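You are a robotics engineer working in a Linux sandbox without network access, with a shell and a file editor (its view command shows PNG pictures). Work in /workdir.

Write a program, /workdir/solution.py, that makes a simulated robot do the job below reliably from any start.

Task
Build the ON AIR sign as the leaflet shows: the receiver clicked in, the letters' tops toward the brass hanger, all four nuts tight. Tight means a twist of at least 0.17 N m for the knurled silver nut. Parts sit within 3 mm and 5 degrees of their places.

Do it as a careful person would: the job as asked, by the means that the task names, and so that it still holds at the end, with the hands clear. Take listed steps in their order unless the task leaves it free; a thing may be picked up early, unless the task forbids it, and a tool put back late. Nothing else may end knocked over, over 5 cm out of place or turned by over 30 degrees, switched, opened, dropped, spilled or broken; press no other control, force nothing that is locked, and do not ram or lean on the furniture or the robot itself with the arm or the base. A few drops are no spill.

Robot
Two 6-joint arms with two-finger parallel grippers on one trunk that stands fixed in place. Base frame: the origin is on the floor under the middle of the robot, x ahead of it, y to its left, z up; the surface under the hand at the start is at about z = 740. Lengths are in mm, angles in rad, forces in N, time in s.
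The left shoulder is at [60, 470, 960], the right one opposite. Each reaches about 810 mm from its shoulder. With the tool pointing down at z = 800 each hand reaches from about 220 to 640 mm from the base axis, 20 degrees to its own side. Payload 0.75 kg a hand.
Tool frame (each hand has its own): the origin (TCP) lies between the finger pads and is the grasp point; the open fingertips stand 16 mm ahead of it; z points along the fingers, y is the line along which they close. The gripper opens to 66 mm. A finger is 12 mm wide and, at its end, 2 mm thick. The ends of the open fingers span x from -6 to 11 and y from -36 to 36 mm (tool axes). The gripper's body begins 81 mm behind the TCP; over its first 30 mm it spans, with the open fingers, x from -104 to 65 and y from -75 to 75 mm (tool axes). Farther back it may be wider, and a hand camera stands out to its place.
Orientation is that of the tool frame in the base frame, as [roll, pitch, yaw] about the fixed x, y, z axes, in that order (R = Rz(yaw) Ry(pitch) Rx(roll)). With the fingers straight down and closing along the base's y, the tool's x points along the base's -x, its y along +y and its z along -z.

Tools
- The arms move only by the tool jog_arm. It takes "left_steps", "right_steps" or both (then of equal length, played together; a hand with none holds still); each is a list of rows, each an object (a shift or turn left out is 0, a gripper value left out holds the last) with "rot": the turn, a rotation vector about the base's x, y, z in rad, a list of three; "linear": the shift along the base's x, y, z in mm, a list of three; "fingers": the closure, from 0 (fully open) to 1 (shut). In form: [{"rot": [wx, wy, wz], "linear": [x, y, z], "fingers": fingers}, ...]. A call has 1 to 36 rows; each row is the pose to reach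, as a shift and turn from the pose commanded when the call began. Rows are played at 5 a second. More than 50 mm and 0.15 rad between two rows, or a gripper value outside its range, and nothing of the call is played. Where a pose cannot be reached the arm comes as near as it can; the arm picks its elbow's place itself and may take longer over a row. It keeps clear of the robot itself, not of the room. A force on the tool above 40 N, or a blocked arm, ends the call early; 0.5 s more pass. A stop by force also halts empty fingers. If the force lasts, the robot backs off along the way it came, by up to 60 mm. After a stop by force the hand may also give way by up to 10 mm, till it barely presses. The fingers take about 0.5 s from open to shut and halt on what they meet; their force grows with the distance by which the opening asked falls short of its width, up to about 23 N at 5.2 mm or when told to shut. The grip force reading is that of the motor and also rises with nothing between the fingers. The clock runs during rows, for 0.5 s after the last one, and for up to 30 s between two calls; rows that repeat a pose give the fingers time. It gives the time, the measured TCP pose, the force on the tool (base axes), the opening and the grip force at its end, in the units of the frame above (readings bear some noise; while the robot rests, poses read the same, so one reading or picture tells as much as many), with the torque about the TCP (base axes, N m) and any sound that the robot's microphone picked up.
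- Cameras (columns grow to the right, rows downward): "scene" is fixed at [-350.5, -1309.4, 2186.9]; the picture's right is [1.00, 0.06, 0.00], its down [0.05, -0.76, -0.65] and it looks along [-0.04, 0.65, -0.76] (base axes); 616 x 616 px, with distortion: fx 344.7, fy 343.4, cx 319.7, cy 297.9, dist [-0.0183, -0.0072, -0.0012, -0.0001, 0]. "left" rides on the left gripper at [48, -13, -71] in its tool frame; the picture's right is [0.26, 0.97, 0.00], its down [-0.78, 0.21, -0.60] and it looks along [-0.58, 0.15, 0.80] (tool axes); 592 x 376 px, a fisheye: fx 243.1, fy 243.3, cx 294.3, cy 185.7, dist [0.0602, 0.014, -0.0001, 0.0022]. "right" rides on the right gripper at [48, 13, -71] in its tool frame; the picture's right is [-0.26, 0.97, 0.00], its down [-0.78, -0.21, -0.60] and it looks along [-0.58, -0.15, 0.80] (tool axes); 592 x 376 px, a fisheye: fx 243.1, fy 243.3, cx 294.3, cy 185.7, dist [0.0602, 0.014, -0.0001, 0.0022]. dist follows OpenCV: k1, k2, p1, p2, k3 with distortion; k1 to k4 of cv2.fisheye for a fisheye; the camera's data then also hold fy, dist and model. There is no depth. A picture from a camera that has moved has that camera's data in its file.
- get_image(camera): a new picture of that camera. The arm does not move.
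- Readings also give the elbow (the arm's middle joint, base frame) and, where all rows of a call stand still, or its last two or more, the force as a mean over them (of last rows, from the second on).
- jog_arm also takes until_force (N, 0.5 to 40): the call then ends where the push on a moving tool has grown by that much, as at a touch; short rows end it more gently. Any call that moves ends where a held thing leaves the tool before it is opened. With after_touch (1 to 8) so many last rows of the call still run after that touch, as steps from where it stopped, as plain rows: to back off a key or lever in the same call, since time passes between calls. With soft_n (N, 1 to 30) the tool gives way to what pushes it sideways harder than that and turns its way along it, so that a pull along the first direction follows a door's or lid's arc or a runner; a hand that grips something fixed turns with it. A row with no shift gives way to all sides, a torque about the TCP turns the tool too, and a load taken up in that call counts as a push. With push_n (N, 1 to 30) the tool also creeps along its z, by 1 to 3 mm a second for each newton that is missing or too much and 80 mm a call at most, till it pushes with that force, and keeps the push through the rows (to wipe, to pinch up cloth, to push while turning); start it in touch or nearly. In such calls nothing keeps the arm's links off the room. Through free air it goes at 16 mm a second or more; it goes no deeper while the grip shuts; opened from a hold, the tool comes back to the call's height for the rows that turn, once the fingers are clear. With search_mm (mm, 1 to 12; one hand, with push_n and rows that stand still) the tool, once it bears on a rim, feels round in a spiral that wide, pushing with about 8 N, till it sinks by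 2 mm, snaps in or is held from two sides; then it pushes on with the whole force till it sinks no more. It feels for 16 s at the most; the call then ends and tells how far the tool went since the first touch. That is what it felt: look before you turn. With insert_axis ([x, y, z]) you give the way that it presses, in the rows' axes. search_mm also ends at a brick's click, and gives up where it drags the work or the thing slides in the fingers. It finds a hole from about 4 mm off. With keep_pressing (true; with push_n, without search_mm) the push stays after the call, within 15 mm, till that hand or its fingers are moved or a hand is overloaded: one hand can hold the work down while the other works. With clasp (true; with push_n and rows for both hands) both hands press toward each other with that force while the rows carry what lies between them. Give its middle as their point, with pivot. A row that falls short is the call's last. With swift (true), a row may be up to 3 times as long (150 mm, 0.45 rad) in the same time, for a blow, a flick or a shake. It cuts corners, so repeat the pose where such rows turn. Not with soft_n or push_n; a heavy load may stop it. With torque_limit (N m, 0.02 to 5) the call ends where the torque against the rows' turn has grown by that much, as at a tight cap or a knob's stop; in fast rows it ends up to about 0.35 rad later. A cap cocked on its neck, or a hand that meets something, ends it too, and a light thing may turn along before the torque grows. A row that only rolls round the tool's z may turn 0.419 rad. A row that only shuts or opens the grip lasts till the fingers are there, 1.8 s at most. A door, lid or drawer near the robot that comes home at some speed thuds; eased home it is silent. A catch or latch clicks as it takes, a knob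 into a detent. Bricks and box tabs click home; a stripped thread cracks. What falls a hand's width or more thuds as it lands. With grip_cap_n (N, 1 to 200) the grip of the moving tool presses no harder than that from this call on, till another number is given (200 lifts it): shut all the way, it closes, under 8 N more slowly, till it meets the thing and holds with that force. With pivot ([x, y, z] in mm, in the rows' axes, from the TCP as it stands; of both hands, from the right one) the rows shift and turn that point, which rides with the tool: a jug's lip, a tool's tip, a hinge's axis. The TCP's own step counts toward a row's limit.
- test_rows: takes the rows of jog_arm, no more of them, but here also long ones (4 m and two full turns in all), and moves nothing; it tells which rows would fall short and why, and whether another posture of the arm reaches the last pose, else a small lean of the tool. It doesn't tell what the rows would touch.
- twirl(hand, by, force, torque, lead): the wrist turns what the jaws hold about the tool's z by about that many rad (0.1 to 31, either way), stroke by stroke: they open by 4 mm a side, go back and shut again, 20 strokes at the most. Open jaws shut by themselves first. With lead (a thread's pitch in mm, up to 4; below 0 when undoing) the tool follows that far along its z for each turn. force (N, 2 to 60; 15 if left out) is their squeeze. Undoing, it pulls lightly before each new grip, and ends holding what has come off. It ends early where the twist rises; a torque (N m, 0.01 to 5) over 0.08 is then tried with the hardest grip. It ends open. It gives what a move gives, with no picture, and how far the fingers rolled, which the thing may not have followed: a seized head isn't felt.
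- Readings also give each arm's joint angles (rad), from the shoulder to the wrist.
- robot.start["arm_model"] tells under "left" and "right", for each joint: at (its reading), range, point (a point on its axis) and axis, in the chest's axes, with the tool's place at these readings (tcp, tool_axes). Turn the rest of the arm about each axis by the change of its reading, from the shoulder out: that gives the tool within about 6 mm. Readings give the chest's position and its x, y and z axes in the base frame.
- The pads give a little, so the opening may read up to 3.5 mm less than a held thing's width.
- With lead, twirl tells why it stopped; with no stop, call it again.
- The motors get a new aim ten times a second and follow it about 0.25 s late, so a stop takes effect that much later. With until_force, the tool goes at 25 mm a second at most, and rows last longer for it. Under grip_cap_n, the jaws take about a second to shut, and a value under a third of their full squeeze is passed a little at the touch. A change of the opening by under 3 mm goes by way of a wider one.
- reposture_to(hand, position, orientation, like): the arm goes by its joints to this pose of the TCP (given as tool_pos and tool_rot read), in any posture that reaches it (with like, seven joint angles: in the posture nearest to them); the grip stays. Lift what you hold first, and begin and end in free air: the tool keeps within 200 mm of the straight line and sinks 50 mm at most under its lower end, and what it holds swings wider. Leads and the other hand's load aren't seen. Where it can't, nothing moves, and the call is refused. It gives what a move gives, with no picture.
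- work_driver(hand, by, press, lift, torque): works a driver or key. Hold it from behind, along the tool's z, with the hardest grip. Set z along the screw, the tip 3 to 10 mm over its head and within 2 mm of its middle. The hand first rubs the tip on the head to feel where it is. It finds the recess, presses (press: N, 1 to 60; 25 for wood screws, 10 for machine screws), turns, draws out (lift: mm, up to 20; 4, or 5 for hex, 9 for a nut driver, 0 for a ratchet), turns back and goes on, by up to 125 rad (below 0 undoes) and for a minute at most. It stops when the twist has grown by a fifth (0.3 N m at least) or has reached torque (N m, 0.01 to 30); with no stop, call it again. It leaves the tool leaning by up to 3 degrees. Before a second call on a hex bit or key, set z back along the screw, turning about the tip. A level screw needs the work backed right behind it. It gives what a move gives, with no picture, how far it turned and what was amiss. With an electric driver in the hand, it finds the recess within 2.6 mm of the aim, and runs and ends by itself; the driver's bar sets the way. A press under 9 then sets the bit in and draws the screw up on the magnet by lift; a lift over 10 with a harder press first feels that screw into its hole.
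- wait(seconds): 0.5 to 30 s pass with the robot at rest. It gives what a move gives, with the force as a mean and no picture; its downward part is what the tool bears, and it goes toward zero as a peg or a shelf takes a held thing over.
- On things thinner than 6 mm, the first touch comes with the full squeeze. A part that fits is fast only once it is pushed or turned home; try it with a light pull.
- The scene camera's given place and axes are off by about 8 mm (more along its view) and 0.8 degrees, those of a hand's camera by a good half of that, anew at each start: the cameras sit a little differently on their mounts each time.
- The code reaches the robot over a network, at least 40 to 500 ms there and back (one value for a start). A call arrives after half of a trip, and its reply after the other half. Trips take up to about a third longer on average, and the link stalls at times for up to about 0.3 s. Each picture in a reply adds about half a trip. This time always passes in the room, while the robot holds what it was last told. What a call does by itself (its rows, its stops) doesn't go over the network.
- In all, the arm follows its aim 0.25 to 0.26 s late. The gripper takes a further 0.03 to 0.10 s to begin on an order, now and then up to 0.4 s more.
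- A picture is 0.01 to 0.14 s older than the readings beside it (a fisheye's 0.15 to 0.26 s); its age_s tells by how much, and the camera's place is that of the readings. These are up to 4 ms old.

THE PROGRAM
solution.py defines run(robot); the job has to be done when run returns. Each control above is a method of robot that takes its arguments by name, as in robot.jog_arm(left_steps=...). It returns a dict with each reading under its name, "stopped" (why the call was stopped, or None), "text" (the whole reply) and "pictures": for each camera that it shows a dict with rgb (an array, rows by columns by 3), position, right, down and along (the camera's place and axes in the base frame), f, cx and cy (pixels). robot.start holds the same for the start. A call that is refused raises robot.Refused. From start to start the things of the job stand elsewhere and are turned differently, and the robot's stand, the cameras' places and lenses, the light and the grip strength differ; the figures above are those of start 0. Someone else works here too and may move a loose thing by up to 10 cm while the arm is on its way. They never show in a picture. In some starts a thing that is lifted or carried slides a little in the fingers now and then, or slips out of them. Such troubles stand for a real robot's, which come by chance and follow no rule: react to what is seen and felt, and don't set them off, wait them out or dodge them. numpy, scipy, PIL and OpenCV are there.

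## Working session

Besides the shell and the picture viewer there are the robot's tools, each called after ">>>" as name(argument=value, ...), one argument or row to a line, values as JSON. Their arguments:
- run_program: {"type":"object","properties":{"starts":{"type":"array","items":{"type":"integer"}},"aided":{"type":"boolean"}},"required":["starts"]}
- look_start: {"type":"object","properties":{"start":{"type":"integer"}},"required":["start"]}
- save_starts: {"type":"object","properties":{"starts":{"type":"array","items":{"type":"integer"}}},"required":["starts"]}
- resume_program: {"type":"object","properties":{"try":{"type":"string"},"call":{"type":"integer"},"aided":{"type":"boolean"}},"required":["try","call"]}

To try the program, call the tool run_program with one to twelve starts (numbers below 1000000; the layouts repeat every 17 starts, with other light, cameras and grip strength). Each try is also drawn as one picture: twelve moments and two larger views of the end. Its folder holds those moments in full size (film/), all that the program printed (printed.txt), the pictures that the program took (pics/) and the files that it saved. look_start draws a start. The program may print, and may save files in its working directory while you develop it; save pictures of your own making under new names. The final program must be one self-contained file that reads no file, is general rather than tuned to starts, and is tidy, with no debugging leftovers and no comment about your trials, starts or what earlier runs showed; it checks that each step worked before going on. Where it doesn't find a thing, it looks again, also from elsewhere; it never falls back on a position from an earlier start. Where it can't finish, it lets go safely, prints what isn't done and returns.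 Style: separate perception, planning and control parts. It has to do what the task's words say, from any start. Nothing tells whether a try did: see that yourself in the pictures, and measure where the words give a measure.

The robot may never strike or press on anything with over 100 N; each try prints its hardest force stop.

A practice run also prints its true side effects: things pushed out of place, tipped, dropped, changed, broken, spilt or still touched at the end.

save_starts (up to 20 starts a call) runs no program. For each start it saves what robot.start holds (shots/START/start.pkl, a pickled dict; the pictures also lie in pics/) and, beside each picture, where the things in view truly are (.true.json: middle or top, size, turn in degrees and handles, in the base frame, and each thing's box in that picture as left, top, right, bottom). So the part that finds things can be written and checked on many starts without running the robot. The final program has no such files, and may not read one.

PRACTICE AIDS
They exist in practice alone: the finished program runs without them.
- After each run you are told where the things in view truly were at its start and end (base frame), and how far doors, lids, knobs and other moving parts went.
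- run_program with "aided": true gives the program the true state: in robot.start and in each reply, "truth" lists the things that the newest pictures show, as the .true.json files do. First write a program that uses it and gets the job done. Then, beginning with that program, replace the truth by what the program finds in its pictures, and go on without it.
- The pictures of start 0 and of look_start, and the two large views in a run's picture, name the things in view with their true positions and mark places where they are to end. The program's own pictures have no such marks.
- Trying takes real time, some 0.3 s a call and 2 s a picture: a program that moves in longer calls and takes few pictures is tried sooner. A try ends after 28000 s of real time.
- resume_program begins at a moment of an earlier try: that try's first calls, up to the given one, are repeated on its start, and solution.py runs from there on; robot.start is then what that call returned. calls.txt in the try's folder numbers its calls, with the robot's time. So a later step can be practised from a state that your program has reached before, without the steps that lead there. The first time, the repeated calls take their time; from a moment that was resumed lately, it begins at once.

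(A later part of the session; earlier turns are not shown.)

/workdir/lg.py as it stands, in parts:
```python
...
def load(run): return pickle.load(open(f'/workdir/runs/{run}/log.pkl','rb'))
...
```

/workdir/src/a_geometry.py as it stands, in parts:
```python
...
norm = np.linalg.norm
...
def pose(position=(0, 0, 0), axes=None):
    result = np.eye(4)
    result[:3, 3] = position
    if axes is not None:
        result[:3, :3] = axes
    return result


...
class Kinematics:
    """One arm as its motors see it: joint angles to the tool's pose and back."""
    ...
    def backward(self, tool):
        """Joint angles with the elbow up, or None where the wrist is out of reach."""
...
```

```bash
cd /workdir; cat src/g_plan.py
```

```text
# =====================================================================================
# Planning
# =====================================================================================

def corners(a, half, centre=(0, 0)):
    signs = np.array([(1, 1), (-1, 1), (-1, -1), (1, -1)])
    return carry(a, np.c_[centre + signs * half, np.zeros(4)])


def board_corners(board):
    return np.vstack([corners(board, PANEL), corners(board, *HANGER)])


GRID_POINTS = np.stack(np.meshgrid(*[np.arange(BENCH[0][i], BENCH[1][i], GRID) for i in (0, 1)]), -1)


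def cells(points):
    cell = np.round((np.asarray(points)[..., :2] - BENCH[0]) / GRID).astype(np.int32)
    return np.clip(cell, 0, np.subtract(GRID_POINTS.shape[1::-1], 1)).astype(np.int32)


def value_at(grid, points):
    cell = cells(points)
    return grid[cell[..., 1], cell[..., 0]]


def hull_mask(points):
    return cv2.fillConvexPoly(np.zeros(GRID_POINTS.shape[:2], np.uint8), cv2.convexHull(cells(points)), 1) > 0


def disc_mask(xy, radius):
    return norm(GRID_POINTS - xy, axis=2) < radius


def distance_to(mask):
    return GRID * cv2.distanceTransform((~mask).astype(np.uint8), cv2.DIST_L2, 5)


class Relief:
    """The height of whatever stands on the table, on a grid."""

    def __init__(self, scene, board, without=()):
        self.height = np.full(GRID_POINTS.shape[:2], TABLE, np.float32)
        self._widened = {}
        for rest, (half, centre) in itertools.product(scene.rests.values(), REST_BARS):
            self._box(rest, half, centre)
        for thing in scene.things():
            if thing not in without:
                self._add(thing.kind, thing.pose)
        if board is not None:
            self._add("board", board)
            for kind, stud in scene.fitted:
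                self._add(kind, board @ seat_pose(kind, stud))

    def _box(self, a, half, centre=(0, 0), above=0.0):
        inside = hull_mask(corners(a, half, centre))
        slope = -a[:2, 2] / a[2, 2]
        top = a[2, 3] + above + (GRID_POINTS[inside] - a[:2, 3]) @ slope
        self.height[inside] = np.maximum(self.height[inside], top)

    def _disc(self, centre, radius):
        inside = hull_mask(edge_circle(centre, radius, ANY, 16)[:, :3])
        self.height[inside] = np.maximum(self.height[inside], centre[2])

    def _add(self, kind, a):
        if kind in ROUND:
            self._disc(a[:3, 3], RADIUS[kind])
        elif kind == "receiver":
            self._box(a, RECEIVER)
        elif kind == "frame":
            for sign in (-1, 1):
                self._box(a, (PANEL[0], 14), (0, 61 * sign))
                self._box(a, (14, PANEL[1]), (86 * sign, 0))
        elif kind == "plate":
            self._box(a, PANEL)
            self._box(a, (62, 55), above=13)
        else:
            self._box(a, PANEL)
            self._box(a, *HANGER)
            for stud in STUDS:
                self._disc(carry(a, np.r_[stud, STUD_HEIGHT]), STUD_RADIUS)

    def clearance(self, points, margin):
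        """How far the lowest of these points lies above what is within `margin` of it."""
        if margin not in self._widened:
            size = 2 * int(round(margin / GRID)) + 1
            self._widened[margin] = cv2.dilate(self.height, cv2.getStructuringElement(cv2.MORPH_ELLIPSE, (size, size)))
        return float((points[:, 2] - value_at(self._widened[margin], points)).min())


@functools.lru_cache(maxsize=None)
def gripper_points(gap, camera=True):
    fingers = [(np.array(hull, float) + (0, gap / 2, 0)) * (1, side, 1) for side in (-1, 1) for hull in FINGER_HULLS[:2]]
    points = [np.linspace(a, b, int(norm(a - b) / 4) + 2) for hull in fingers for a, b in itertools.combinations(hull, 2)]
    for low, high in [BODY_BOX, CAMERA_BOX] if camera else [BODY_BOX]:
        grid = np.stack(np.meshgrid(*[np.linspace(a, b, int((b - a) / 9) + 2) for a, b in zip(low, high)]), -1)
        points.append(grid.reshape(-1, 3))
    return np.vstack(points)


def stand_gap(tool):
    """How far the open gripper keeps from the robot's stand."""
    points = carry(tool, gripper_points(OPEN, camera=False))
    return np.maximum(points[:, 0] - STAND_FRONT, points[:, 2] - STAND_TOP).min()


def load_points(load):
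    """Points on the underside of a held thing, in the tool's axes."""
    if load.kind in PANELS:
        flat = [(x, y, -SHEET) for x in np.linspace(-100, 100, 21) for y in np.linspace(-75, 75, 16)]
        return carry(load.pose, flat)
    foot = -HEIGHT[load.kind] * UP
    return carry(load.pose, np.vstack([edge_circle(foot, RADIUS[load.kind], ANY, 16)[:, :3], foot]))


def pinch(xy, tips, yaw, lean=0.0, along=2.5):
    """The tool's pose with the pads' point `along` over xy and the fingertips' lowest corner at height `tips`."""
    height = tips + (FINGERTIP - 10) * np.cos(lean) + 6.5 * np.sin(lean)
    return tool_pose([xy[0], xy[1], height], yaw, lean) @ pose([-along, 0, -10.0])


@dataclass
class Grasp:
    """`grip` is the tool's pose in the axes of the thing."""
    hand: str
    grip: np.ndarray
    width: float
    opening: float
    cost: float = 0.0


# The frame is taken by the middle of a long bar, the plate by the letter I: (grip, width, opening).
PANEL_GRIPS = {"frame": [(pinch((0, 61 * side), -9.8, yaw, lean), 28.0, 46.0)
                         for side in (-1, 1) for yaw in (0, np.pi) for lean in (0, 0.25, 0.5)],
               "plate": [(pinch((0, -12), 2.0, yaw, lean), 2 * LETTER_RADIUS, 18.0)
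                         for yaw in (np.pi / 2, -np.pi / 2) for lean in (0, 0.2, 0.4, 0.58)]}


def cheapest(options):
    """Of (cost, choice) pairs, the choice with the least finite cost, or None."""
    cost, choice = min(options, key=lambda option: option[0], default=(np.inf, None))
    return choice if np.isfinite(cost) else None


class Planner:
    """Chooses grasps, places and paths."""

    EASY_REACH, FULL_REACH = 520.0, 590.0
    LEANS = (0.0, 0.15, 0.3, 0.45, 0.58, 0.68, 0.76, 0.84, 0.91)
    YAWS = np.arange(24) * np.pi / 12
    # Where upright pads take a part: along the tool's x, and the fingertips' height over the part's foot.
    PINCH = {"long": (2.5, 10.0), "short": (2.5, 3.5), "nut": (0.2, 3.0), "receiver": (2.5, 8.0)}

    def __init__(self, calibration, scene):
        self.calibration, self.scene = calibration, scene

    def relief(self, *without):
        return Relief(self.scene, self.calibration.board(), without)

    def distance(self, hand, xy):
        return norm(np.asarray(xy)[..., :2] - self.calibration.kinematics[hand].shoulder[:2], axis=-1)

    def nearer_hand(self, xy):
        return min(HANDS, key=lambda hand: self.distance(hand, xy))

    def strain(self, hand, tool, rises=(0.0, 80.0)):
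        """How awkward a pose is for an arm, also when raised by each of `rises`; infinite where out of reach."""
        kinematics, worst = self.calibration.kinematics[hand], 0.0
        for rise in rises:
            stretch = norm(tool[:3, 3] + rise * UP - kinematics.HAND * tool[:3, 2] - kinematics.shoulder)
            if stretch > self.FULL_REACH + (6 if rise else 0):
                return np.inf
            q = self.calibration.joints(hand, raised(tool, rise))
            if not kinematics.allows(q):
                return np.inf
            gap = np.inf if rise or tool[0, 3] > 360 else stand_gap(kinematics.forward(q))
            if gap < -2:
                return np.inf
            worst = max(worst, (max(0.0, stretch - self.EASY_REACH) / 45) ** 2 + 0.08 * q[5] ** 2 + q[3] ** 2
                        + max(0.0, 12 - gap) / 3)
        return worst + 2 * sum(other == hand and norm(tool[:2, 3] - a[:2, 3]) < 35 and norm(tool[:3, :3] - a[:3, :3]) < 0.45
                               for other, a in self.scene.mishaps)

    @staticmethod
    def crowding(relief, tool, opening):
        """0 where the open gripper has ample room in this pose, infinite where it has none."""
        points = carry(tool, gripper_points(round(opening)))
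        for margin, cost in ((12, 0.0), (8, 0.7), (4, 2.5), (2, 6.0)):
            if relief.clearance(points, margin) > 0.3:
                return cost
        return np.inf

    def _grasp(self, hand, thing, tool, width, relief):
        cost, room = self.strain(hand, tool), 0
        if np.isfinite(cost):
            crowding, room = min((self.crowding(relief, tool, min(width + room, OPEN)) + extra, room)
                                 for room, extra in ((18, 0), (11, 1)))
            cost += crowding
        return cost, Grasp(hand, inverse(thing) @ tool, width, min(width + room, OPEN), cost)

    def part_grasp(self, hand, part, lean, relief):
        """The best way to take a small part from the table with this hand and lean, or None."""
        if part.kind == "receiver":
            ways = [(yaw_of(part.pose) + k * np.pi / 2, 2 * RECEIVER[1 - k % 2]) for k in range(0, 4, 1 if lean else 2)]
        else:
            ways = [(yaw, 2 * RADIUS[part.kind]) for yaw in self.YAWS]
        along, tips = self.PINCH[part.kind] if lean == 0 else (2.5, 3.0 + 0.5 * (HEIGHT[part.kind] - 14))
        tips += part.pose[2, 3] - HEIGHT[part.kind]
        return cheapest(self._grasp(hand, part.pose, pinch(part.xy, tips, yaw, lean, along), width, relief)
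                        for yaw, width in ways)

    def panel_grasps(self, panel):
        """All ways to take a panel where it lies. The frame is gripped no deeper than there is room under it."""
        grasps, relief = [], self.relief(panel)
        for grip, width, opening in PANEL_GRIPS[panel.kind]:
            lift = max(0.0, 0.8 - relief.clearance(carry(panel.pose @ grip, gripper_points(round(opening))), 2))
            for hand in HANDS:
                cost = self.strain(hand, panel.pose @ grip) + 12 * lean_of(grip) + lift / 3
                if lift < (6.5 if panel.kind == "frame" else 2) and np.isfinite(cost):
                    grasps.append(Grasp(hand, raised(grip, lift), width, opening, cost))
        return grasps

    def grasp_towards(self, kind, grasps, place):
        """Of a panel's grasps, the one that best suits this place too (the frame goes either way round), or None."""
        places = [place, place @ pose(axes=rot_z(np.pi))][:2 if kind == "frame" else 1]
        costs = [grasp.cost + min(self.strain(grasp.hand, a @ grasp.grip, (0, 45)) for a in places) for grasp in grasps]
        return cheapest((cost, replace(grasp, cost=cost)) for cost, grasp in zip(costs, grasps))

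    def panel_grasp(self, panel):
        """The grasp by which a panel can be both taken and fitted, or None."""
        return self.grasp_towards(panel.kind, self.panel_grasps(panel), self.calibration.board() @ seat_pose(panel.kind))

    def board_grasp(self, board, goal):
        """A hold on the socket's walls, or on the fitted plate, by which the board can be slid to the goal; or None."""
        relief, options = Relief(self.scene, board, self.scene.parts), []
        if self.scene.has("plate"):
            for hand, (grip, width, opening) in itertools.product(HANDS, PANEL_GRIPS["plate"]):
                grip = seat_pose("plate") @ grip
                options.append((self.strain(hand, board @ grip), Grasp(hand, grip, width, opening)))
        else:
            for hand, lean, k in itertools.product(HANDS, self.LEANS[:-2], range(4)):
                tool = board @ pinch(SOCKET_AT, 1.0, k * np.pi / 2, lean)
                cost, grasp = self._grasp(hand, board, tool, 2 * SOCKET_OUTER[1 - k % 2], relief)
                options.append((cost + 0.5 * (k % 2), grasp))
        way = [blend(board, goal, share) for share in np.linspace(0.15, 1, 7)]
        return cheapest((cost + max(self.strain(grasp.hand, a @ grasp.grip) for a in way) + 6 * lean_of(grasp.grip), grasp)
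                        for cost, grasp in options if np.isfinite(cost))

    def reaches(self, board):
        """How far each stud, and the socket, lies from the nearer shoulder."""
        places = carry(board, np.c_[np.vstack([STUDS, SOCKET_AT]), np.zeros(5)])
        return np.min([self.distance(hand, places) for hand in HANDS], axis=0)

    def brink(self, board):
        """How far the board lies from the table's near edge; its hanger may stand over."""
        return min(corners(board, PANEL)[:, 0].min() - self.scene.edge, board_corners(board)[:, 0].min() - STAND_FRONT)

    def board_in_reach(self, reach):
        board = self.calibration.board()
        return self.reaches(board).max() < reach and self.brink(board) > -10

    def site_cost(self, board, panel_grasps):
        """How awkward it is to build the sign with the board here."""
        reach, brink = self.reaches(board), self.brink(board)
        if reach.max() > 562 or brink < 0:
            return np.inf
        grasps = [self.grasp_towards(kind, ways, board @ seat_pose(kind)) for kind, ways in panel_grasps.items()]
        socket = carry(board, seat_pose("receiver")[:3, 3])
        handovers = sum(self.distance(self.nearer_hand(part.xy), socket) > 565 for part in self.scene.loose("receiver"))
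        return (((np.maximum(reach[:4] - 490, 0) / 45) ** 2).sum() + max(0, 30 - brink) / 12 + handovers
                + sum(grasp.cost if grasp else 20 for grasp in grasps))

    @staticmethod
    def sweep(route):
        """The part of the table that the board passes over as it is slid from each of these poses to the next."""
        return np.any([hull_mask(np.vstack([board_corners(blend(a, b, share)) for share in np.linspace(0, 1, 5)]))
                       for a, b in zip(route, route[1:])], axis=0)

    def in_the_way(self, sweep):
        """The loose things that the board would meet."""
        room = distance_to(sweep & ~hull_mask(board_corners(self.calibration.board())))
        return ([part for part in self.scene.parts if value_at(room, part.xy) < RADIUS[part.kind] + 13]
                + [panel for panel in self.scene.panels.values() if value_at(room, load_points(panel)).min() < 8])

    def route(self):
        """The board's poses from where it lies to where both arms together reach all of it from above; or None."""
        board = self.calibration.board()
        rests = Relief(self.scene, None, self.scene.things()).height > TABLE
        blocked = (distance_to(rests) < 7) & (distance_to(hull_mask(board_corners(board))) > 3)
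        goals = [level_pose((x, y), board[2, 3], yaw_of(board) + turn) for x in range(290, 400, 12)
                 for y in range(-60, 61, 20) for turn in np.radians(np.arange(-90, 91, 15))]
        options, panel_grasps = [], {kind: self.panel_grasps(panel) for kind, panel in self.scene.panels.items()}
        for goal in goals:
            cost = self.site_cost(goal, panel_grasps)
            if np.isfinite(cost):
                sweep = self.sweep([board, goal])
                clearing = sum(6 if thing.kind in PANELS else 1.2 for thing in self.in_the_way(sweep))
                options.append((cost + clearing + 1.5 * abs(step_between(board, goal)[5]) + 50 * (blocked & sweep).any(), goal))
        goals = [goal for _, goal in sorted(options, key=lambda option: option[0])[:90:3]]
        routes = [[board, goal] for goal in goals]
        routes += [[board, level_pose(blend(board, goal, share)[:2, 3], board[2, 3], yaw_of(board)), goal]
                   for goal in goals for share in (0.8, 0.6)]
        return next((route for route in routes if not (blocked & self.sweep(route)).any()
                     and all(self.brink(b) > -10 and self.board_grasp(a, b) for a, b in zip(route, route[1:]))), None)

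    def hands_for(self, kind, stud):
        """The hands that reach a part's place from above."""
        xy = carry(self.calibration.board(), seat_pose(kind, stud)[:3, 3])
        return [hand for hand in HANDS if self.distance(hand, xy) < 578] or [self.nearer_hand(xy)]

    def next_part(self, kind, studs):
        """The easiest (part, grasp, stud) that one upright hand can see through, or None."""
        options = []
        for part in self.scene.loose(kind):
            relief = self.relief(part)
            grasps = {hand: self.part_grasp(hand, part, 0.0, relief) for hand in HANDS}
            for stud in studs:
                xy = carry(self.calibration.board(), seat_pose(kind, stud)[:3, 3])
                options += [(grasps[hand].cost + self.distance(hand, xy) / 100 + 3 * self.scene.misses_at(part.xy),
                             (part, grasps[hand], stud)) for hand in self.hands_for(kind, stud) if grasps[hand]]
        return cheapest(options)

    def hindrances(self, part):
        """The things without one of which this part could be taken, the nearest first."""
        others = [thing for thing in self.scene.things() if thing is not part]
        for thing in sorted(others, key=lambda thing: norm(thing.xy - part.xy)):
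            relief = self.relief(part, thing)
            if norm(thing.xy - part.xy) < 250 and any(self.part_grasp(hand, part, lean, relief)
                                                      for hand in HANDS for lean in self.LEANS):
                yield thing

    def taker(self, part):
        """The hand on whose side parts of this kind are scarcer."""
        others = [self.nearer_hand(other.xy) for other in self.scene.loose(part.kind) if other is not part]
        return min(HANDS, key=lambda hand: (others.count(hand), self.distance(hand, part.xy)))

    def panel_aside(self, panel, keep_free):
        """A grasp and a better place for a panel, on its rest or on the table, away from `keep_free`; or None."""
        relief, kind, rest = self.relief(panel), panel.kind, self.scene.rests.get(panel.kind)
        room, grasps = distance_to(~self.scene.bare | (relief.height > TABLE)), self.panel_grasps(panel)
        places = [level_pose((x, y), TABLE + SHEET, turn * np.pi / 4)
                  for x in range(290, 600, 30) for y in range(-480, 481, 30) for turn in range(8)]
        places = [a for a in places if value_at(room, load_points(Thing(kind, a))).min() > 10]
        if rest is not None:
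            on_rest = [rest @ level_pose((x, y), SHEET, turn * np.pi / 2)
                       for x in (-25, 0, 25) for y in (-35, 0, 35) for turn in range(4)]
            places += [a for a in on_rest if relief.clearance(load_points(Thing(kind, a)), 6) > -1.5]
        options, seat = [], self.calibration.board() @ seat_pose(kind)
        for place in places:
            onward = min(self.strain(hand, place @ grip) + self.strain(hand, seat @ grip, (0, 45)) + 12 * lean_of(grip)
                         for hand in HANDS for grip, _, _ in PANEL_GRIPS[kind])
            covered = 0 if keep_free is None else hull_mask(corners(place, np.add(PANEL, 15)))[keep_free].mean()
            cost = min(onward, 20) + 25 * covered + 8 * (covered > 0)
            options += [(cost + grasp.cost + self.strain(grasp.hand, place @ grasp.grip), (grasp, place)) for grasp in grasps]
        return cheapest(options)

    def transfer(self, part, taker, keep_free=None):
        """A grasp, and a place for the part from which `taker` can fetch it (or nearer to that); or None."""
        relief = self.relief(part)
        room = distance_to(~self.scene.bare | (relief.height > TABLE))[::4, ::4] - RADIUS[part.kind]
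        if keep_free is None:
            room *= self.distance(taker, GRID_POINTS[::4, ::4]) < max(self.distance(taker, part.xy) - 30, 540)
        else:
            room = np.minimum(room, distance_to(keep_free)[::4, ::4] - RADIUS[part.kind] - 6)
        spots, room = GRID_POINTS[::4, ::4][room > 14], room[room > 14]
        reach = self.distance(taker, spots)
        costs = (np.maximum(32 - room, 0) / 5 + np.maximum(reach - 510, 0) / 25 + 8 * (reach > 570)
                 + np.maximum(330 - reach, 0) / 25 + np.maximum(250 - spots[:, 0], 0) / 15 + norm(spots - part.xy, axis=1) / 300)
        costs[norm(spots - part.xy, axis=1) < 25] = np.inf
        options = []
        for hand, lean in itertools.product(HANDS, self.LEANS):
            grasp = self.part_grasp(hand, part, lean, relief)
            if grasp is None:
                continue
            beyond = np.maximum(self.distance(hand, spots) - 200 * np.sin(lean) - self.EASY_REACH, 0)
            ranked = np.argsort(costs + np.where(beyond < 62, (beyond / 45) ** 2, np.inf))
            for spot, yaw in itertools.product(ranked[[k * k for k in range(14) if k * k < len(ranked)]], self.YAWS[::2]):
                place = level_pose(spots[spot], part.pose[2, 3], yaw)
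                cost = grasp.cost + 4 * lean + costs[spot] + self.strain(hand, place @ grasp.grip)
                if np.isfinite(cost):
                    options.append((cost + self.crowding(relief, place @ grasp.grip, grasp.opening), (grasp, place)))
        return cheapest(options)

    def seat_for(self, hand, load, stud):
        """The held part's place on the board, turned to suit the arm and the camera; or None."""
        board, relief, options = self.calibration.board(), self.relief(), []
        for spin in self.YAWS if load.kind in ROUND else (0,) if load.kind == "plate" else (0, np.pi):
            seat = seat_pose(load.kind, stud) @ pose(axes=rot_z(spin))
            tool = seat @ inverse(load.pose)
            cost = self.strain(hand, board @ tool, (0, 45))
            if stud is not None and np.isfinite(cost):
                cost += 3 * norm(tool[:2, 0] + (0, np.sign(STUDS[stud][1])))
                cost += min(self.crowding(relief, board @ raised(tool, 6), 32), 8) / 2
                if load.kind == "nut":
                    room = self.calibration.kinematics[hand].roll_room(self.calibration.joints(hand, board @ tool))
                    cost += 3 * np.maximum(np.subtract((2.0, 0.8), room), 0).sum()
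            options.append((cost, seat))
        return cheapest(options)

    def reach_for(self, kind, stud, tips):
        """A hand, and its pose in the board's axes with the fingertips `tips` above a fitted part's top."""
        hand, part = self.hands_for(kind, stud)[0], inverse(pinch((0, 0), tips, 0.0, along=0.0))
        seat = self.seat_for(hand, Thing(kind, part), stud)
        return hand, None if seat is None else seat @ inverse(part)

    def viewpoint(self, xy, turn=0.0):
        """A hand and a pose from which its camera sees the table round this spot."""
        hand = self.nearer_hand(xy)
        shoulder, far = self.calibration.kinematics[hand].shoulder[:2], self.distance(hand, xy)
        outward = (xy - shoulder) / far
        heading = np.arctan2(outward[1], outward[0]) + turn
        offset = xy - 25 * np.array([np.cos(heading), np.sin(heading)]) - shoulder
        position = shoulder + offset / norm(offset) * np.clip(norm(offset), 240, 540)
        return hand, tool_pose([*position, 915], heading, 0.0 if far < 570 or turn else 0.2)

    def path(self, hand, start, goal, points, relief):
        """Tool poses from start to goal: up, across above everything, and down. None where out of reach."""
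        ends = [self.calibration.joints(hand, tool) for tool in (start, goal)]
        if any(q is None for q in ends):
            return None
        across = []
        for share in np.linspace(0, 1, 25):
            tool = self.calibration.tool(hand, ends[0] + share * (ends[1] - ends[0]))
            across.append(raised(tool, start[2, 3] + share * (goal[2, 3] - start[2, 3]) - tool[2, 3]))
        lowest = np.array([tool[2, 3] + 14 - relief.clearance(carry(tool, points), 16) for tool in across])
        lowest = np.maximum(lowest, [STAND_TOP + 30 if stand_gap(tool) < 8 else 0 for tool in across])
        if all(tool[2, 3] >= low for tool, low in zip(across, lowest)):
            return across
        level = max(lowest.max(), min(start[2, 3], goal[2, 3]))
        return [start] + [raised(tool, max(0.0, level - tool[2, 3])) for tool in across] + [goal]
```

```bash
cd /workdir; cat > t57.py <<'EOF'
from dv import *
np.set_printoptions(precision=0,suppress=True,linewidth=220,floatmode='fixed',sign=' ')
# joint changes (mrad) in the stopped stroke, the push, and the calls that follow
D=[]
for run in sys.argv[1:]:
    st,log=pickle.load(open(f'runs/{run}/log.pkl','rb'))
    for i,(n,k,r) in enumerate(log):
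        if n!='jog_arm' or 'torque_limit' not in k or not r.get('stopped') or 'torque grew' not in r['stopped']: continue
        hand='left' if 'left_steps' in k else 'right'
        n2,k2,r2=log[i+1]
        if n2!='jog_arm' or 'torque_limit' in k2 or k2[hand+'_steps'][-1].get('fingers')!=1: continue
        K=Kinematics(hand); P=lambda r: pose(r[hand+'_tool_pos'],Rotation.from_euler('xyz',r[hand+'_tool_rot']).as_matrix())
        r0=[x[2] for x in log[:i] if hand+'_tool_pos' in x[2]][-1]
        q0,q1,q2=[K.backward(P(x)) for x in (r0,r,r2)]
        rad=P(r)[:2,3]-K.shoulder[:2]; rad/=norm(rad); A=np.array([[*rad,0],[-rad[1],rad[0],0],[0,0,1]])
        d1=A@(P(r)[:3,3]-P(r0)[:3,3]); d2=A@(P(r2)[:3,3]-P(r)[:3,3])
        D.append(np.r_[d1,d2,1000*(q1-q0)[:5],1000*(q2-q1)[:5]])
        tx=A@P(r)[:3,0]
        print(run[-3:],hand[0],'stop',d1,'push',d2,'dq',1000*(q2-q1)[:5],'roll %.2f'%(K.sign*(q2-q1)[5]),'toolx %.0f'%np.degrees(np.arctan2(tx[1],tx[0])),'F',A@r[hand+'_wrist_force'],A@r2[hand+'_wrist_force'],'gap',r2[hand+'_finger_gap'])
print(np.mean(D,0).round(1).tolist()); print(np.std(D,0).round(1).tolist())
EOF
python3 t57.py $(ls runs | grep 014_)
```

```text
205 r stop [-1.  1. -0.] push [-2.  2. -0.] dq [ 3.  0.  1.  3.  8.] roll 0.53 toolx -177 F [-2. -0. -1.] [ 2. -0.  4.] gap 23.7
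205 l stop [-0. -0.  0.] push [ 0.  0. -0.] dq [ 0. -1.  3. -2. -4.] roll 0.53 toolx -69 F [-4. -0. -1.] [ 4. -1.  2.] gap 23.5
205 l stop [-1.  1. -0.] push [-2.  5.  0.] dq [-7. -0.  1. -4.  7.] roll 0.52 toolx 156 F [-6. -1.  0.] [ 5.  1.  4.] gap 22.5
205 r stop [ 1. -1.  0.] push [-1. -1.  0.] dq [-1. -3.  6. -0. -4.] roll 0.53 toolx 146 F [-7.  0.  0.] [ 4. -2.  2.] gap 23.5
206 r stop [-1.  0. -0.] push [-4.  0. -0.] dq [ 1. -0.  2. -1. 15.] roll 0.52 toolx -142 F [ 1.  0.  2.] [-2. -1.  6.] gap 23.4
206 r stop [-1.  2.  0.] push [ 0. -1.  0.] dq [-2.  0. -0. -2. -1.] roll 0.53 toolx -147 F [ 2.  1.  1.] [ 1. -2.  0.] gap 23.8
206 l stop [ 0.  0.  0.] push [-1. -7.  0.] dq [14. -1.  0.  4.  5.] roll 0.50 toolx -62 F [ 2. -0.  1.] [ 2.  0.  0.] gap 0.0
206 l stop [ 0.  0. -0.] push [-1. -1.  0.] dq [ 2. -1.  2.  1.  0.] roll 0.53 toolx -138 F [-0.  0.  0.] [-5. -1. -0.] gap 23.8
207 r stop [-0. -1. -0.] push [-1. -8.  0.] dq [-16.  -1.   1.  -6.   4.] roll 0.48 toolx -63 F [-4.  0. -0.] [-4.  0. -0.] gap 0.0
207 l stop [-2.  0. -0.] push [-3.  2. -0.] dq [-3. -0.  2. -3. 11.] roll 0.53 toolx -168 F [-3.  0.  2.] [-1.  0.  2.] gap 23.4
207 l stop [-1. -1. -0.] push [ -1. -11.   0.] dq [19. -1.  2.  8.  2.] roll 0.47 toolx -67 F [ 1.  1.  0.] [ 2.  0.  0.] gap 0.0
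207 r stop [ 1.  1.  0.] push [ 2. -7.  1.] dq [-15.  -0.  -3.   2.  -3.] roll 0.52 toolx -18 F [ 4.  1. -0.] [ 3.  0. -0.] gap 0.0
208 l stop [-2.  1. -1.] push [-2.  2. -0.] dq [-4. -1.  2. -2.  6.] roll 0.53 toolx -176 F [ 2.  0.  2.] [-2. -0.  4.] gap 23.6
208 r stop [ 0. -1.  0.] push [ 2. -8.  1.] dq [-16.  -0.  -2.  -5.  -5.] roll 0.53 toolx -37 F [ 3.  0.  0.] [ 2. -1.  0.] gap 0.0
208 l stop [-2.  0. -1.] push [-2.  3.  0.] dq [-4. -1.  3. -4.  6.] roll 0.52 toolx 167 F [ 4. -0.  2.] [-4.  1.  2.] gap 23.2
208 r stop [-1. -0. -0.] push [ 0.  0. -0.] dq [ 0.  0. -0. -0. -1.] roll 0.52 toolx -145 F [-1. -0.  0.] [-2.  1. -1.] gap 23.6
210 l stop [-1.  1. -0.] push [-3.  1.  0.] dq [-1. -1.  1. -2. 14.] roll 0.52 toolx -155 F [ 3.  0.  1.] [-3. -1.  5.] gap 23.2
210 l stop [-1. -0.  0.] push [-3.  1.  0.] dq [-1. -1.  1. -3. 12.] roll 0.51 toolx -145 F [ 1.  1.  0.] [-6. -0.  1.] gap 23.2
210 r stop [-0.  1. -0.] push [-2.  0.  0.] dq [ 1. -1.  1. -0. 11.] roll 0.52 toolx -160 F [ 5.  1.  2.] [-3. -1.  6.] gap 23.9
210 r stop [ 0. -1. -0.] push [-1. -4.  0.] dq [-5.  1. -3. -5.  7.] roll 0.53 toolx -45 F [ 1. -0. -0.] [ 7. -2.  4.] gap 22.9
212 r stop [-0.  0. -0.] push [-2. -0. -0.] dq [-0. -1.  2. -1.  9.] roll 0.52 toolx -149 F [ 2.  1.  2.] [ 2. -1.  5.] gap 24.1
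212 l stop [ 1.  2.  0.] push [ 0. -2.  0.] dq [ 2.  1. -2.  4.  2.] roll 0.52 toolx -143 F [-2.  1. -0.] [-1.  0.  0.] gap 24.1
212 l stop [-0.  1. -0.] push [-2.  2.  0.] dq [-2.  0. -0. -6. 10.] roll 0.53 toolx -164 F [ 3.  0.  2.] [-1.  1.  4.] gap 23.4
212 r stop [-0.  0. -0.] push [ 1. -0.  0.] dq [-1. -1.  1.  1. -4.] roll 0.52 toolx -145 F [ 5.  0.  1.] [ 3. -1.  0.] gap 23.7
213 r stop [ 1. -1.  0.] push [ 0. -3.  0.] dq [-5.  1. -2. -6.  2.] roll 0.51 toolx -46 F [ 3.  0.  1.] [-3. -3.  0.] gap 21.2
213 l stop [ 0.  0. -0.] push [-3. -1.  0.] dq [ 0.  0. -0.  3. 13.] roll 0.53 toolx -137 F [-6. -0. -0.] [-1. -2.  6.] gap 23.7
213 l stop [-0.  1.  0.] push [-0. -3. -0.] dq [ 4.  1. -1.  7.  3.] roll 0.53 toolx -65 F [-1.  0.  0.] [-6. -2.  0.] gap 23.7
213 r stop [ 1.  1. -0.] push [-2. -0. -0.] dq [ 1. -1.  2. -4.  8.] roll 0.51 toolx -155 F [-4.  1.  0.] [-3.  1.  3.] gap 23.9
214 l stop [-1.  0.  1.] push [-3.  2. -0.] dq [-3. -1.  4. -4.  6.] roll 0.52 toolx 174 F [-2. -0. -0.] [-0.  0.  3.] gap 23.7
214 r stop [-4.  2. -1.] push [-3.  3. -0.] dq [ 6. -1.  2.  4.  9.] roll 0.53 toolx -177 F [ 2.  0.  3.] [-5. -1.  1.] gap 22.2
214 l stop [-1. -1.  0.] push [-2.  3. -0.] dq [-4. -1.  3. -5.  8.] roll 0.53 toolx -172 F [ 2.  0. -0.] [-5.  1.  0.] gap 23.4
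214 r stop [-0.  0. -1.] push [-2.  2. -0.] dq [ 4. -1.  3. -2.  5.] roll 0.54 toolx 172 F [-2. -0.  1.] [ 2. -1.  2.] gap 23.7
217 r stop [-0. -1. -0.] push [-2.  3. -0.] dq [ 6. -1.  3.  3.  5.] roll 0.52 toolx 152 F [ 3. -0.  0.] [ 1. -0.  3.] gap 23.7
217 l stop [ 1.  2. -0.] push [ 1. -7.  0.] dq [15.  0. -2.  4. -4.] roll 0.53 toolx -158 F [ 1.  0.  0.] [-0. -2.  0.] gap 1.3
217 r stop [-1.  1. -0.] push [-1. -3.  0.] dq [-3. -2.  3. -6. -1.] roll 0.54 toolx 151 F [ 1. -0.  0.] [-6. -1. -1.] gap 23.7
218 l stop [-3. -3. -0.] push [-4. -2. -0.] dq [ 2. -1.  2.  6. 19.] roll 0.53 toolx -104 F [-0.  0.  1.] [-3. -2.  6.] gap 21.0
218 r stop [-1. -1. -0.] push [-3. -1.  0.] dq [ 0. -2.  3. -4.  8.] roll 0.52 toolx -131 F [ 3.  0.  2.] [-0. -0.  5.] gap 23.6
218 r stop [-0. -1.  0.] push [-0. -5.  0.] dq [-8. -1.  1. -3.  0.] roll 0.52 toolx -36 F [ 2.  1. -0.] [-4. -2. -0.] gap 22.2
218 l stop [-3.  8.  0.] push [-2.  5.  0.] dq [-8. -1.  1. -7.  8.] roll 0.53 toolx 154 F [-2.  0.  0.] [-10.   2.   0.] gap 18.6
219 r stop [-3.  3. -1.] push [-4.  2. -0.] dq [ 3. -1.  3.  4. 15.] roll 0.52 toolx -175 F [-3.  1. -1.] [-4.  1.  4.] gap 22.0
219 l stop [ 1. -0. -0.] push [-3.  0.  0.] dq [-0. -0.  1.  1. 14.] roll 0.53 toolx -158 F [-3.  1.  0.] [-0. -0.  6.] gap 23.8
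219 l stop [ 3.  0.  0.] push [ 0. -1. -0.] dq [ 0.  0.  0.  5. -1.] roll 0.53 toolx -140 F [ 8.  1.  1.] [ 4. -1.  1.] gap 23.8
219 r stop [ 0. -1. -1.] push [-3.  3.  0.] dq [ 4. -1.  2.  3. 11.] roll 0.52 toolx 166 F [ 3.  0.  1.] [-0. -0.  5.] gap 23.4
220 r stop [-1.  2.  0.] push [-3.  2. -0.] dq [  4.   0.   2.   4.  11.] roll 0.53 toolx 173 F [-5. -0. -0.] [-2.  1.  4.] gap 23.7
220 l stop [ 2.  1. -0.] push [-0. -1. -0.] dq [ 2.  1. -2.  1.  2.] roll 0.53 toolx -145 F [ 1. -1.  1.] [ 0. -0. -0.] gap 23.7
220 r stop [ 0. -0.  0.] push [ 1. -7.  0.] dq [-13.  -2.   2.  -0.  -8.] roll 0.53 toolx -19 F [-2. -1.  0.] [-3. -1. -1.] gap 0.0
220 l stop [-1. -1.  0.] push [-2. -4. -0.] dq [ 8. -2.  4.  2.  7.] roll 0.53 toolx -86 F [-9. -0.  0.] [-1. -1.  4.] gap 22.5
[-0.5, 0.4, -0.1, -1.4, -1.0, 0.0, -0.1, -0.6, 1.7, -0.7, -0.2, -0.5, -0.6, 1.2, -0.4, 5.2]
[1.3, 1.6, 0.3, 1.5, 3.6, 0.2, 3.0, 1.1, 2.0, 3.4, 6.0, 6.8, 0.8, 1.9, 3.8, 6.2]
```

```bash
cd /workdir; awk '$1>=186 && $1<=232' runs/014_start208/trace.txt | grep -v nudge | cut -c1-260; echo; awk '$1>=640 && $1<=730' runs/014_start208/trace.txt | grep -v -E "nudge|moved" | cut -c1-240
```

```text
186 panel plate 200 0.86 [ 508.9  -194.81  758.91] 0.01
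187 grip plate 5.30 5.70
188 moved right [ 508.09 -181.27  818.13] by 40.00 miss [-0.76 -0.79 -2.65] [-0.11  0.36 -0.1 ]
189 held plate 192 0.86 [14.68  0.05 18.83] [0.05 1.09 0.36] [ 0.03 -0.21 -0.02]
190 moved right [ 507.84 -181.14  802.79] by 12.58 miss [ 0.76 -1.54 -0.12] [0.17 0.24 0.19]
191 held plate 192 0.85 [14.66  0.04 18.83] [-0.02 -0.02  0.  ] [ 0.06  0.03 -0.04]
192 moved right [ 507.82 -181.18  780.8 ] by 21.65 miss [ 0.53 -0.67  0.59] [ 0.13  0.03 -0.1 ]
193 put [-0.38 -2.2   0.64] 0.45 0.00
195 moved right [ 507.55 -183.54  818.33] by 40.00 miss [0.84 0.81 1.4 ] [ 0.09 -0.03 -0.05]
196 panel plate 264 0.89 [ 507.46 -198.05  759.15] 0.00
197 moved right [ 484.68 -188.62  915.  ] by 583.81 miss [-0.97 -1.82  2.16] [0.12 0.03 0.09]
199 moved right [ 503.42 -219.2   915.  ] by 512.42 miss [-1.54  2.06 -0.39] [-0.15  0.21  0.1 ]
200 parts nut(438,-305)0.3 long(496,-305)0.3 long(380,-347)0.2 short(423,-357)0.2 nut(477,-361)0.2 short(291,-307)0.3 short(489,179)1.5 long(359,135)1.3 long(356,205)1.1 nut(298,169)1.0 nut(383,363)0.8 short(336,313)0.6 receiver(422,195)1.0
200 TAKE plate right [ 507.46 -198.05] lean 0.00 cost 0.26
201 moved right [ 507.46 -183.58  847.52] by 74.95 miss [-0.86 -3.33  0.54] [-0.19  0.26 -0.25]
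202 panel plate 349 0.94 [ 507.56 -197.66  760.43] 0.00
203 moved right [ 507.58 -183.24  802.84] by 46.03 miss [ 0.59 -1.58 -0.44] [0.01 0.23 0.02]
204 panel plate 239 0.90 [ 506.89 -197.57  759.01] 0.01
205 moved right [ 506.93 -183.21  777.47] by 24.78 miss [ 1.62 -0.61  0.51] [ 0.49 -0.04 -0.09]
206 panel plate 196 0.88 [ 507.34 -197.89  759.18] 0.01
207 grip plate 5.30 5.70
208 jog right {} [ 507.08 -185.    816.63] [2.0, 1.0, 0.6] 0.00 stopped in row 10 (right hand): the held thing left the tool; the commanded pose is now the measured one
208 SETBACK the right arm stopped in row 10 (right hand): the held thing left the tool t 395.60
210 moved right [ 507.18 -185.3   850.  ] by 33.37 miss [-1.19  0.38 -2.28] [-0.19 -0.09 -0.03]
211 moved right [ 280. -400.  930.] by 504.50 miss [ 1.72 -0.12 -0.19] [-0.4  -0.25  0.05]
212 moved left [451.65  98.24 915.  ] by 361.27 miss [-2.15  1.32 -1.27] [-0.06  0.73 -0.14]
213 board left 282 0.72 [-0.07  0.03 -0.11] [ 0.02 -0.11  0.09]
214 moved left [280. 400. 930.] by 359.05 miss [-0.42 -2.02 -0.4 ] [-0.13  0.04 -0.08]
215 moved right [ 482.75 -179.24  915.  ] by 306.47 miss [-1.13 -0.45 -0.15] [0.23 0.15 0.04]
217 moved right [ 502.03 -209.49  915.  ] by 512.54 miss [-0.38  0.48 -1.15] [-0.24 -0.08 -0.  ]
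218 panel plate 380 0.96 [ 505.39 -199.6   760.51] 0.01
218 parts nut(438,-305)0.3 long(496,-305)0.3 long(380,-348)0.2 short(423,-357)0.2 nut(477,-361)0.2 short(291,-307)0.3 short(489,179)1.5 long(359,135)1.3 long(356,205)1.1 nut(298,169)1.0 nut(383,363)0.8 short(336,313)0.6 receiver(422,195)1.0
218 STEP receiver [None] t 422.20
218 TAKE long left [359.44 135.27] lean 0.00 cost 0.00
219 moved right [ 280. -400.  930.] by 439.73 miss [ 0.84 -0.8  -0.26] [ 0.11  0.01 -0.09]
220 moved left [361.2  133.51 836.35] by 303.62 miss [ 1.19  0.92 -1.07] [ 0.04 -0.06 -0.08]
221 part long 50 1.00 [-0.02 -0.87  0.03]
222 moved left [361.18 132.63 801.35] by 34.30 miss [ 1.38  0.26 -1.04] [ 0.11 -0.12 -0.19]
223 part long 50 1.00 [-0.22  0.54 -0.35]
224 moved left [360.96 133.17 766.35] by 34.20 miss [-2.35  2.37 -0.21] [-0.01  0.4   0.04]
225 part long 50 1.00 [ 0.31 -0.05  0.07]
227 part long 50 1.00 [-0.42 -0.01 -0.13]
228 grip long 17.50 19.00
229 moved left [361.44 132.05 806.24] by 40.00 miss [-1.68  2.15 -1.45] [ 0.05  0.4  -0.  ]
230 held long 46 0.98 [3.89 0.12 1.45] [-0.06  0.23 -0.23] [ 0. -0. -0.]
231 moved left [306.66 221.17 791.47] by 117.24 miss [-0.54  0.97 -0.48] [0.07 0.17 0.06]
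232 held long 46 0.96 [3.93 0.08 1.4 ] [-0.06  0.    0.05] [ 0. -0.  0.]

640 held short 42 0.98 [3.5  0.04 3.32] [-0.03  0.    0.04] [-0.  0. -0.]
640 board right 98 0.93 [-2.15  0.74  0.81] [-0.09  0.28 -0.07]
644 held short 42 0.98 [3.55 0.03 3.26] [-0.03 -0.04  0.05] [-0.  0.  0.]
644 board right 88 0.94 [ 1.11 -0.79  0.16] [-0.23  0.04  0.08]
648 held short 42 0.98 [3.55 0.04 3.27] [-0.01  0.   -0.  ] [-0.  0. -0.]
648 board right 90 0.93 [-0.84  0.29  0.63] [-0.14  0.18 -0.03]
652 held short 42 0.98 [3.54 0.04 3.27] [ 0.    0.01 -0.  ] [-0.  0.  0.]
652 board right 90 0.94 [ 0.53 -0.37  0.32] [-0.17  0.01  0.06]
653 aim short 3 h 1.7 [-0.03 -0.43  0.  ] yaw -0.14
655 held short 42 0.98 [3.54 0.05 3.28] [ 0.    0.01 -0.01] [-0.  0. -0.]
655 board right 89 0.94 [ 0.38 -0.28  0.25] [-0.16  0.04  0.07]
655 depths [-1.29] aside [-1.47  1.07] F [-2.1, -2.1, 4.1]
656 jog right {'push_n': 9, 'search_mm': 4, 'insert_axis': [0, 0, -1]} [425.62 -68.83 827.78] [3.1, 0.4, 11.7] 17.50 the right tool went since the first touch: [-1.1, -0.2, 0.0]
657 held short 42 0.98 [3.57 0.07 3.15] [-0.05 -0.01  0.14] [-0.  0.  0.]
657 board right 90 0.96 [ 0.58 -0.14  0.4 ] [-0.17 -0.02 -0.01]
657 depths [-1.33] aside [-1.97  2.3 ] F [3.1, 0.4, 11.7]
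659 held short 42 0.95 [3.61 0.07 3.11] [-0.02 -0.03  0.04] [-0.  0. -0.]
659 board right 100 0.95 [ 0.47 -0.68 -0.15] [-0.15 -0.02  0.09]
661 held short 42 0.98 [3.65 0.07 3.05] [-0.03 -0.03  0.05] [-0.  0.  0.]
661 board right 92 0.93 [ 0.11 -0.48  0.24] [-0.2  -0.02  0.03]
665 held short 42 0.95 [3.65 0.06 3.06] [-0.   -0.01 -0.  ] [-0.  0.  0.]
665 board right 89 0.94 [ 0.24 -0.05  0.12] [-0.2   0.01  0.03]
665 aim short 1 h 2.5 [-0.19 -0.03 -0.  ] yaw 1.04
667 held short 42 0.98 [3.6  0.06 3.11] [ 0.04  0.03 -0.06] [-0.  0.  0.]
667 board right 89 0.94 [ 0.31 -0.51  0.07] [-0.17 -0.06  0.03]
667 depths [-1.32] aside [-0.77  0.88] F [-6.0, -5.8, 2.8]
668 jog right {'push_n': 9, 'search_mm': 4, 'insert_axis': [0, 0, -1]} [424.47 -67.62 827.77] [1.4, 1.5, 8.9] 17.50 the right tool went since the first touch: [-1.4, 0.3, 0.0]
669 held short 42 0.98 [3.61 0.05 3.04] [-0.01 -0.02  0.07] [-0.  0.  0.]
669 board right 93 0.94 [0.15 0.09 0.28] [-0.18  0.03  0.01]
669 depths [-1.53] aside [-0.8   3.15] F [1.4, 1.5, 8.9]
671 held short 42 0.90 [3.69 0.05 2.95] [-0.06 -0.06  0.1 ] [-0.  0.  0.]
671 board right 97 0.91 [-0.4   0.1   0.32] [-0.09  0.05 -0.03]
673 held short 42 0.88 [3.7  0.06 2.94] [-0.01 -0.    0.01] [-0.  0.  0.]
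673 board right 91 0.95 [-0.33 -0.11  0.28] [-0.18  0.03  0.  ]
677 held short 42 0.93 [3.71 0.06 2.91] [-0.01 -0.    0.02] [-0.  0.  0.]
677 board right 89 0.94 [-0.14 -0.11  0.09] [-0.19  0.01 -0.01]
681 held short 42 0.95 [3.68 0.06 2.94] [ 0.02  0.02 -0.03] [-0.  0.  0.]
681 board right 89 0.94 [0.29 0.22 0.06] [-0.15 -0.03  0.01]
684 held short 42 0.95 [3.65 0.05 2.98] [ 0.03  0.01 -0.04] [-0.  0.  0.]
684 board right 91 0.95 [-0.99 -0.    0.34] [-0.14  0.18 -0.06]
687 aim short 3 h 3.6 [ 0.65 -1.38 -0.01] yaw 0.54
689 held short 42 0.95 [3.72 0.06 2.9 ] [-0.06 -0.04  0.08] [-0.  0.  0.]
689 board right 88 0.94 [ 0.36 -0.31  0.16] [-0.2   0.02 -0.03]
689 depths [-1.6] aside [-0.54  0.12] F [-5.7, -6.6, 2.3]
690 jog right {'push_n': 9, 'search_mm': 5, 'insert_axis': [0, 0, -1]} [426.15 -61.29 827.68] [7.1, 11.2, 9.7] 17.50 the right tool went since the first touch: [0.2, 7.0, -0.1]
691 held short 42 0.83 [3.83 0.07 2.63] [-0.08 -0.07  0.27] [-0.  0. -0.]
691 board right 98 0.87 [ 0.32 -0.06  0.14] [-0.15 -0.05 -0.02]
691 depths [-1.63] aside [-2.    9.57] F [7.1, 11.2, 9.7]
692 SETBACK the short black spacer would not go into its place t 1296.10
695 held short 42 0.88 [3.81 0.07 2.6 ] [0.02 0.02 0.04] [-0.  0.  0.]
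697 put [3.56 0.5  2.37] 0.12 0.00
700 part short 60 1.00 [0.4  0.49 0.39]
703 board left 239 0.92 [-0.55 -0.69 -0.36] [ 0.06  0.16 -0.13]
703 STEP short [0] t 1319.20
703 TAKE short right [ 295.82 -305.91] lean 0.00 cost 0.00
706 part short 60 0.98 [0.57 0.45 0.21]
708 part short 60 0.95 [0.58 0.32 0.29]
710 part short 60 1.00 [-0.64 -0.31  0.58]
711 grip short 17.50 18.60
713 held short 42 1.00 [ 4.5  -0.02  3.82] [-0.85 -0.87  1.97] [0. 0. 0.]
713 FIT short 0 right 538.05
715 held short 42 0.90 [4.71 0.03 3.58] [-0.18 -0.12  0.24] [ 0. -0.  0.]
715 board right 110 0.93 [-0.33  0.31  0.24] [-0.07 -0.01 -0.01]
717 held short 42 1.00 [4.73 0.05 3.54] [-0.03 -0.01  0.04] [ 0. -0. -0.]
717 board right 86 0.97 [0.26 0.09 0.18] [-0.14 -0.06 -0.06]
721 held short 42 0.93 [4.75 0.04 3.48] [-0.   -0.02  0.06] [ 0. -0.  0.]
721 board right 85 0.96 [-1.73  1.01  0.66] [-0.07  0.33  0.01]
721 aim short 1 h 4.0 [-0.45  0.1  -0.  ] yaw -0.14
723 held short 42 1.00 [4.79 0.05 3.45] [-0.04 -0.01  0.03] [ 0. -0.  0.]
723 board right 80 0.96 [ 1.15 -0.62  0.12] [-0.11  0.   -0.02]
723 depths [-1.53] aside [-2.26  1.2 ] F [0.7, -0.5, 6.3]
724 jog right {'push_n': 9, 'search_mm': 3, 'insert_axis': [0, 0, -1]} [420.43 -69.07 803.09] [-5.4, -5.4, 0.1] 17.50 the right tool went since the first touch: [-5.4, -3.7, -25.0] | stopped in row 3 (right hand): it sank and bears again, o
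725 held short 41 0.71 [4.91 0.05 3.27] [-0.08 -0.09  0.18] [0. 0. 0.]
725 board right 61 0.75 [ 1.33 -1.79  0.21] [-0.17 -0.08 -0.73]
725 depths [23.53] aside [0.6 0.7] F [-5.4, -5.4, 0.1]
727 held short 42 0.83 [4.89 0.1  3.25] [-0.03  0.05  0.03] [-0.  0.  0.]
727 board right 59 0.83 [0.26 0.39 0.01] [-0.09  0.01  0.05]
727 depths [23.2] aside [0.38 1.96] F [-6.7, -6.9, 1.9]
```

```bash
cd /workdir; awk '$1>=552 && $1<=600' runs/014_start212/trace.txt | grep -v nudge | cut -c1-220; cat t44.py; grep -n "def on_letter" -A6 src/*.py; grep -n "seated_share" src/*.py
```

```text
552 part short 60 0.93 [-1.69 -0.03  0.88]
552 STEP short [1] t 927.50
552 TAKE short right [ 351.   -144.01] lean 0.45 cost 0.65
553 moved right [ 352.48 -145.5   831.64] by 368.99 miss [0.79 1.93 0.72] [-0.02 -0.18 -0.58]
554 part short 60 1.00 [ 3.62 -0.72  0.53]
555 moved right [ 354.91 -142.72  785.64] by 45.82 miss [0.38 0.48 0.88] [-0.22 -0.32 -0.12]
556 part short 60 1.00 [ 0.36 -0.54  0.7 ]
557 moved right [ 355.56 -142.68  761.64] by 24.35 miss [-1.3   0.49  1.74] [-0.18 -0.42 -0.48]
558 part short 60 0.97 [0.05 0.92 0.93]
561 part short 60 0.95 [-0.63 -0.44  0.46]
564 grip short 17.40 18.60
565 moved right [ 352.61 -142.57  800.99] by 40.00 miss [1.01 0.28 0.66] [0.03 0.18 0.02]
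566 held short 43 0.91 [1.79 0.   5.48] [0.16 0.61 1.29] [ 0. -0. -0.]
567 moved right [304.25 127.17 784.7 ] by 383.92 miss [-4.1  -1.8  -0.39] [-0.23  0.1   0.06]
568 held short 43 0.42 [ 1.45 -0.06  5.93] [ 0.19  0.48 -0.25] [-0. -0. -0.]
569 moved right [304.25 127.17 762.7 ] by 21.65 miss [-1.21  3.39  4.94] [ 0.47 -0.79 -0.23]
570 put [-2.25  4.11  4.47] 1.14 0.00
572 moved right [302.26 129.87 803.53] by 40.00 miss [ 0.19  0.31 -0.89] [ 0.18 -0.14 -0.16]
573 part short 60 0.23 [-6.36  2.48 -0.13]
573 part short 72 0.40 [-0.47 -4.08 -0.31]
573 SETBACK the short black spacer didn't stay where it was put t 961.20
575 moved right [301.23 128.2  850.  ] by 48.76 miss [ 0.02  0.21 -0.84] [ 0.07 -0.15  0.1 ]
576 moved right [350.09 -24.53 915.  ] by 312.17 miss [ 0.34 -1.38  1.77] [ 0.3  -0.01  0.33]
577 board right 242 0.96 [ 3.71 -0.8   0.51] [-0.1  -0.6   0.27]
578 moved right [ 280. -400.  930.] by 408.63 miss [2.52 0.59 0.33] [ 0.1  -0.44 -0.02]
579 moved left [306.2  156.71 915.  ] by 560.22 miss [ 0.84 -0.19 -1.22] [ 0.06  0.27 -0.05]
581 moved left [277.03 135.84 915.  ] by 511.56 miss [ 1.39  1.4  -0.07] [ 0.3   0.03 -0.32]
582 parts short(300,131)0.7 nut(360,174)0.7 nut(326,-273)0.3 nut(414,375)0.2 nut(295,-145)1.2
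582 STEP short [1] t 983.80
582 TAKE short left [300.12 131.4 ] lean 0.00 cost 0.01
583 moved left [300.77 128.98 829.85] by 372.88 miss [-0.34  0.78 -1.94] [-0.16  0.23  0.41]
584 part short 60 1.00 [ 2.13 -0.81  0.66]
585 moved left [302.89 128.17 783.85] by 44.39 miss [ 0.29 -0.21  0.71] [ 0.15 -0.08  0.29]
586 part short 60 1.00 [-0.85  0.72  0.61]
587 moved left [302.04 128.89 759.85] by 24.64 miss [ 1.16 -0.95  0.21] [-0.05 -0.26  0.05]
588 part short 60 1.00 [ 0.56 -0.86  0.7 ]
589 grip short 17.30 18.60
590 moved left [303.22 127.95 800.15] by 40.00 miss [ 1.29  1.33 -1.19] [-0.15  0.07 -0.28]
591 held short 41 0.85 [ 3.7  -0.19  5.22] [-0.43  0.86  0.92] [-0. -0.  0.]
591 FIT short 1 left 538.10
592 moved left [429.06  75.01 848.24] by 447.64 miss [1.35 2.94 0.9 ] [-0.3   0.14 -0.26]
593 held short 41 0.95 [ 3.55 -0.07  5.64] [ 0.16 -0.12 -0.42] [ 0. -0. -0.]
593 board left 132 0.74 [-1.02  2.4  -1.46] [0.11 0.45 0.09]
594 moved left [431.03  75.26 833.03] by 16.46 miss [ 0.81  3.12 -1.39] [-0.2  -0.01 -0.14]
595 held short 41 0.93 [ 3.56 -0.06  5.65] [ 0.01  0.01 -0.01] [ 0. -0.  0.]
595 board left 102 0.98 [-2.41  0.26 -0.54] [-0.22  0.51  0.05]
599 held short 41 0.88 [ 3.53 -0.05  5.68] [ 0.02 -0.02 -0.03] [ 0. -0.  0.]
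599 board left 101 0.99 [-0.17  0.18 -0.38] [-0.18  0.42  0.09]
from dv import *
run=sys.argv[1]; ims=[]
for c in map(int,sys.argv[2:]):
    C,S,L,view=snap(run,c); v=view(c); ims.append(v.image)
grid(ims,cols=2,scale=1.2,rot=True)
src/c_edges.py:129:def on_letter(xy, margin):
src/c_edges.py-130-    return np.isfinite(SPINE_TREE.query(xy, distance_upper_bound=LETTER_RADIUS + margin)[0])
src/c_edges.py-131-
src/c_edges.py-132-
src/c_edges.py-133-def crossing(eye, points, z):
src/c_edges.py-134-    """Where the lines of sight to these points cross a level."""
src/c_edges.py-135-    return (eye + (points - eye) * ((z - eye[2]) / (points[:, 2] - eye[2]))[:, None])[:, :2]
src/dev.py:89:        view = b.arms.look(hand); seated_share(view, b.calibration.camera(view), b.calibration.board(), kind, stud)
src/f_scene.py:225:def seated_share(view, camera, board, kind, stud):
```

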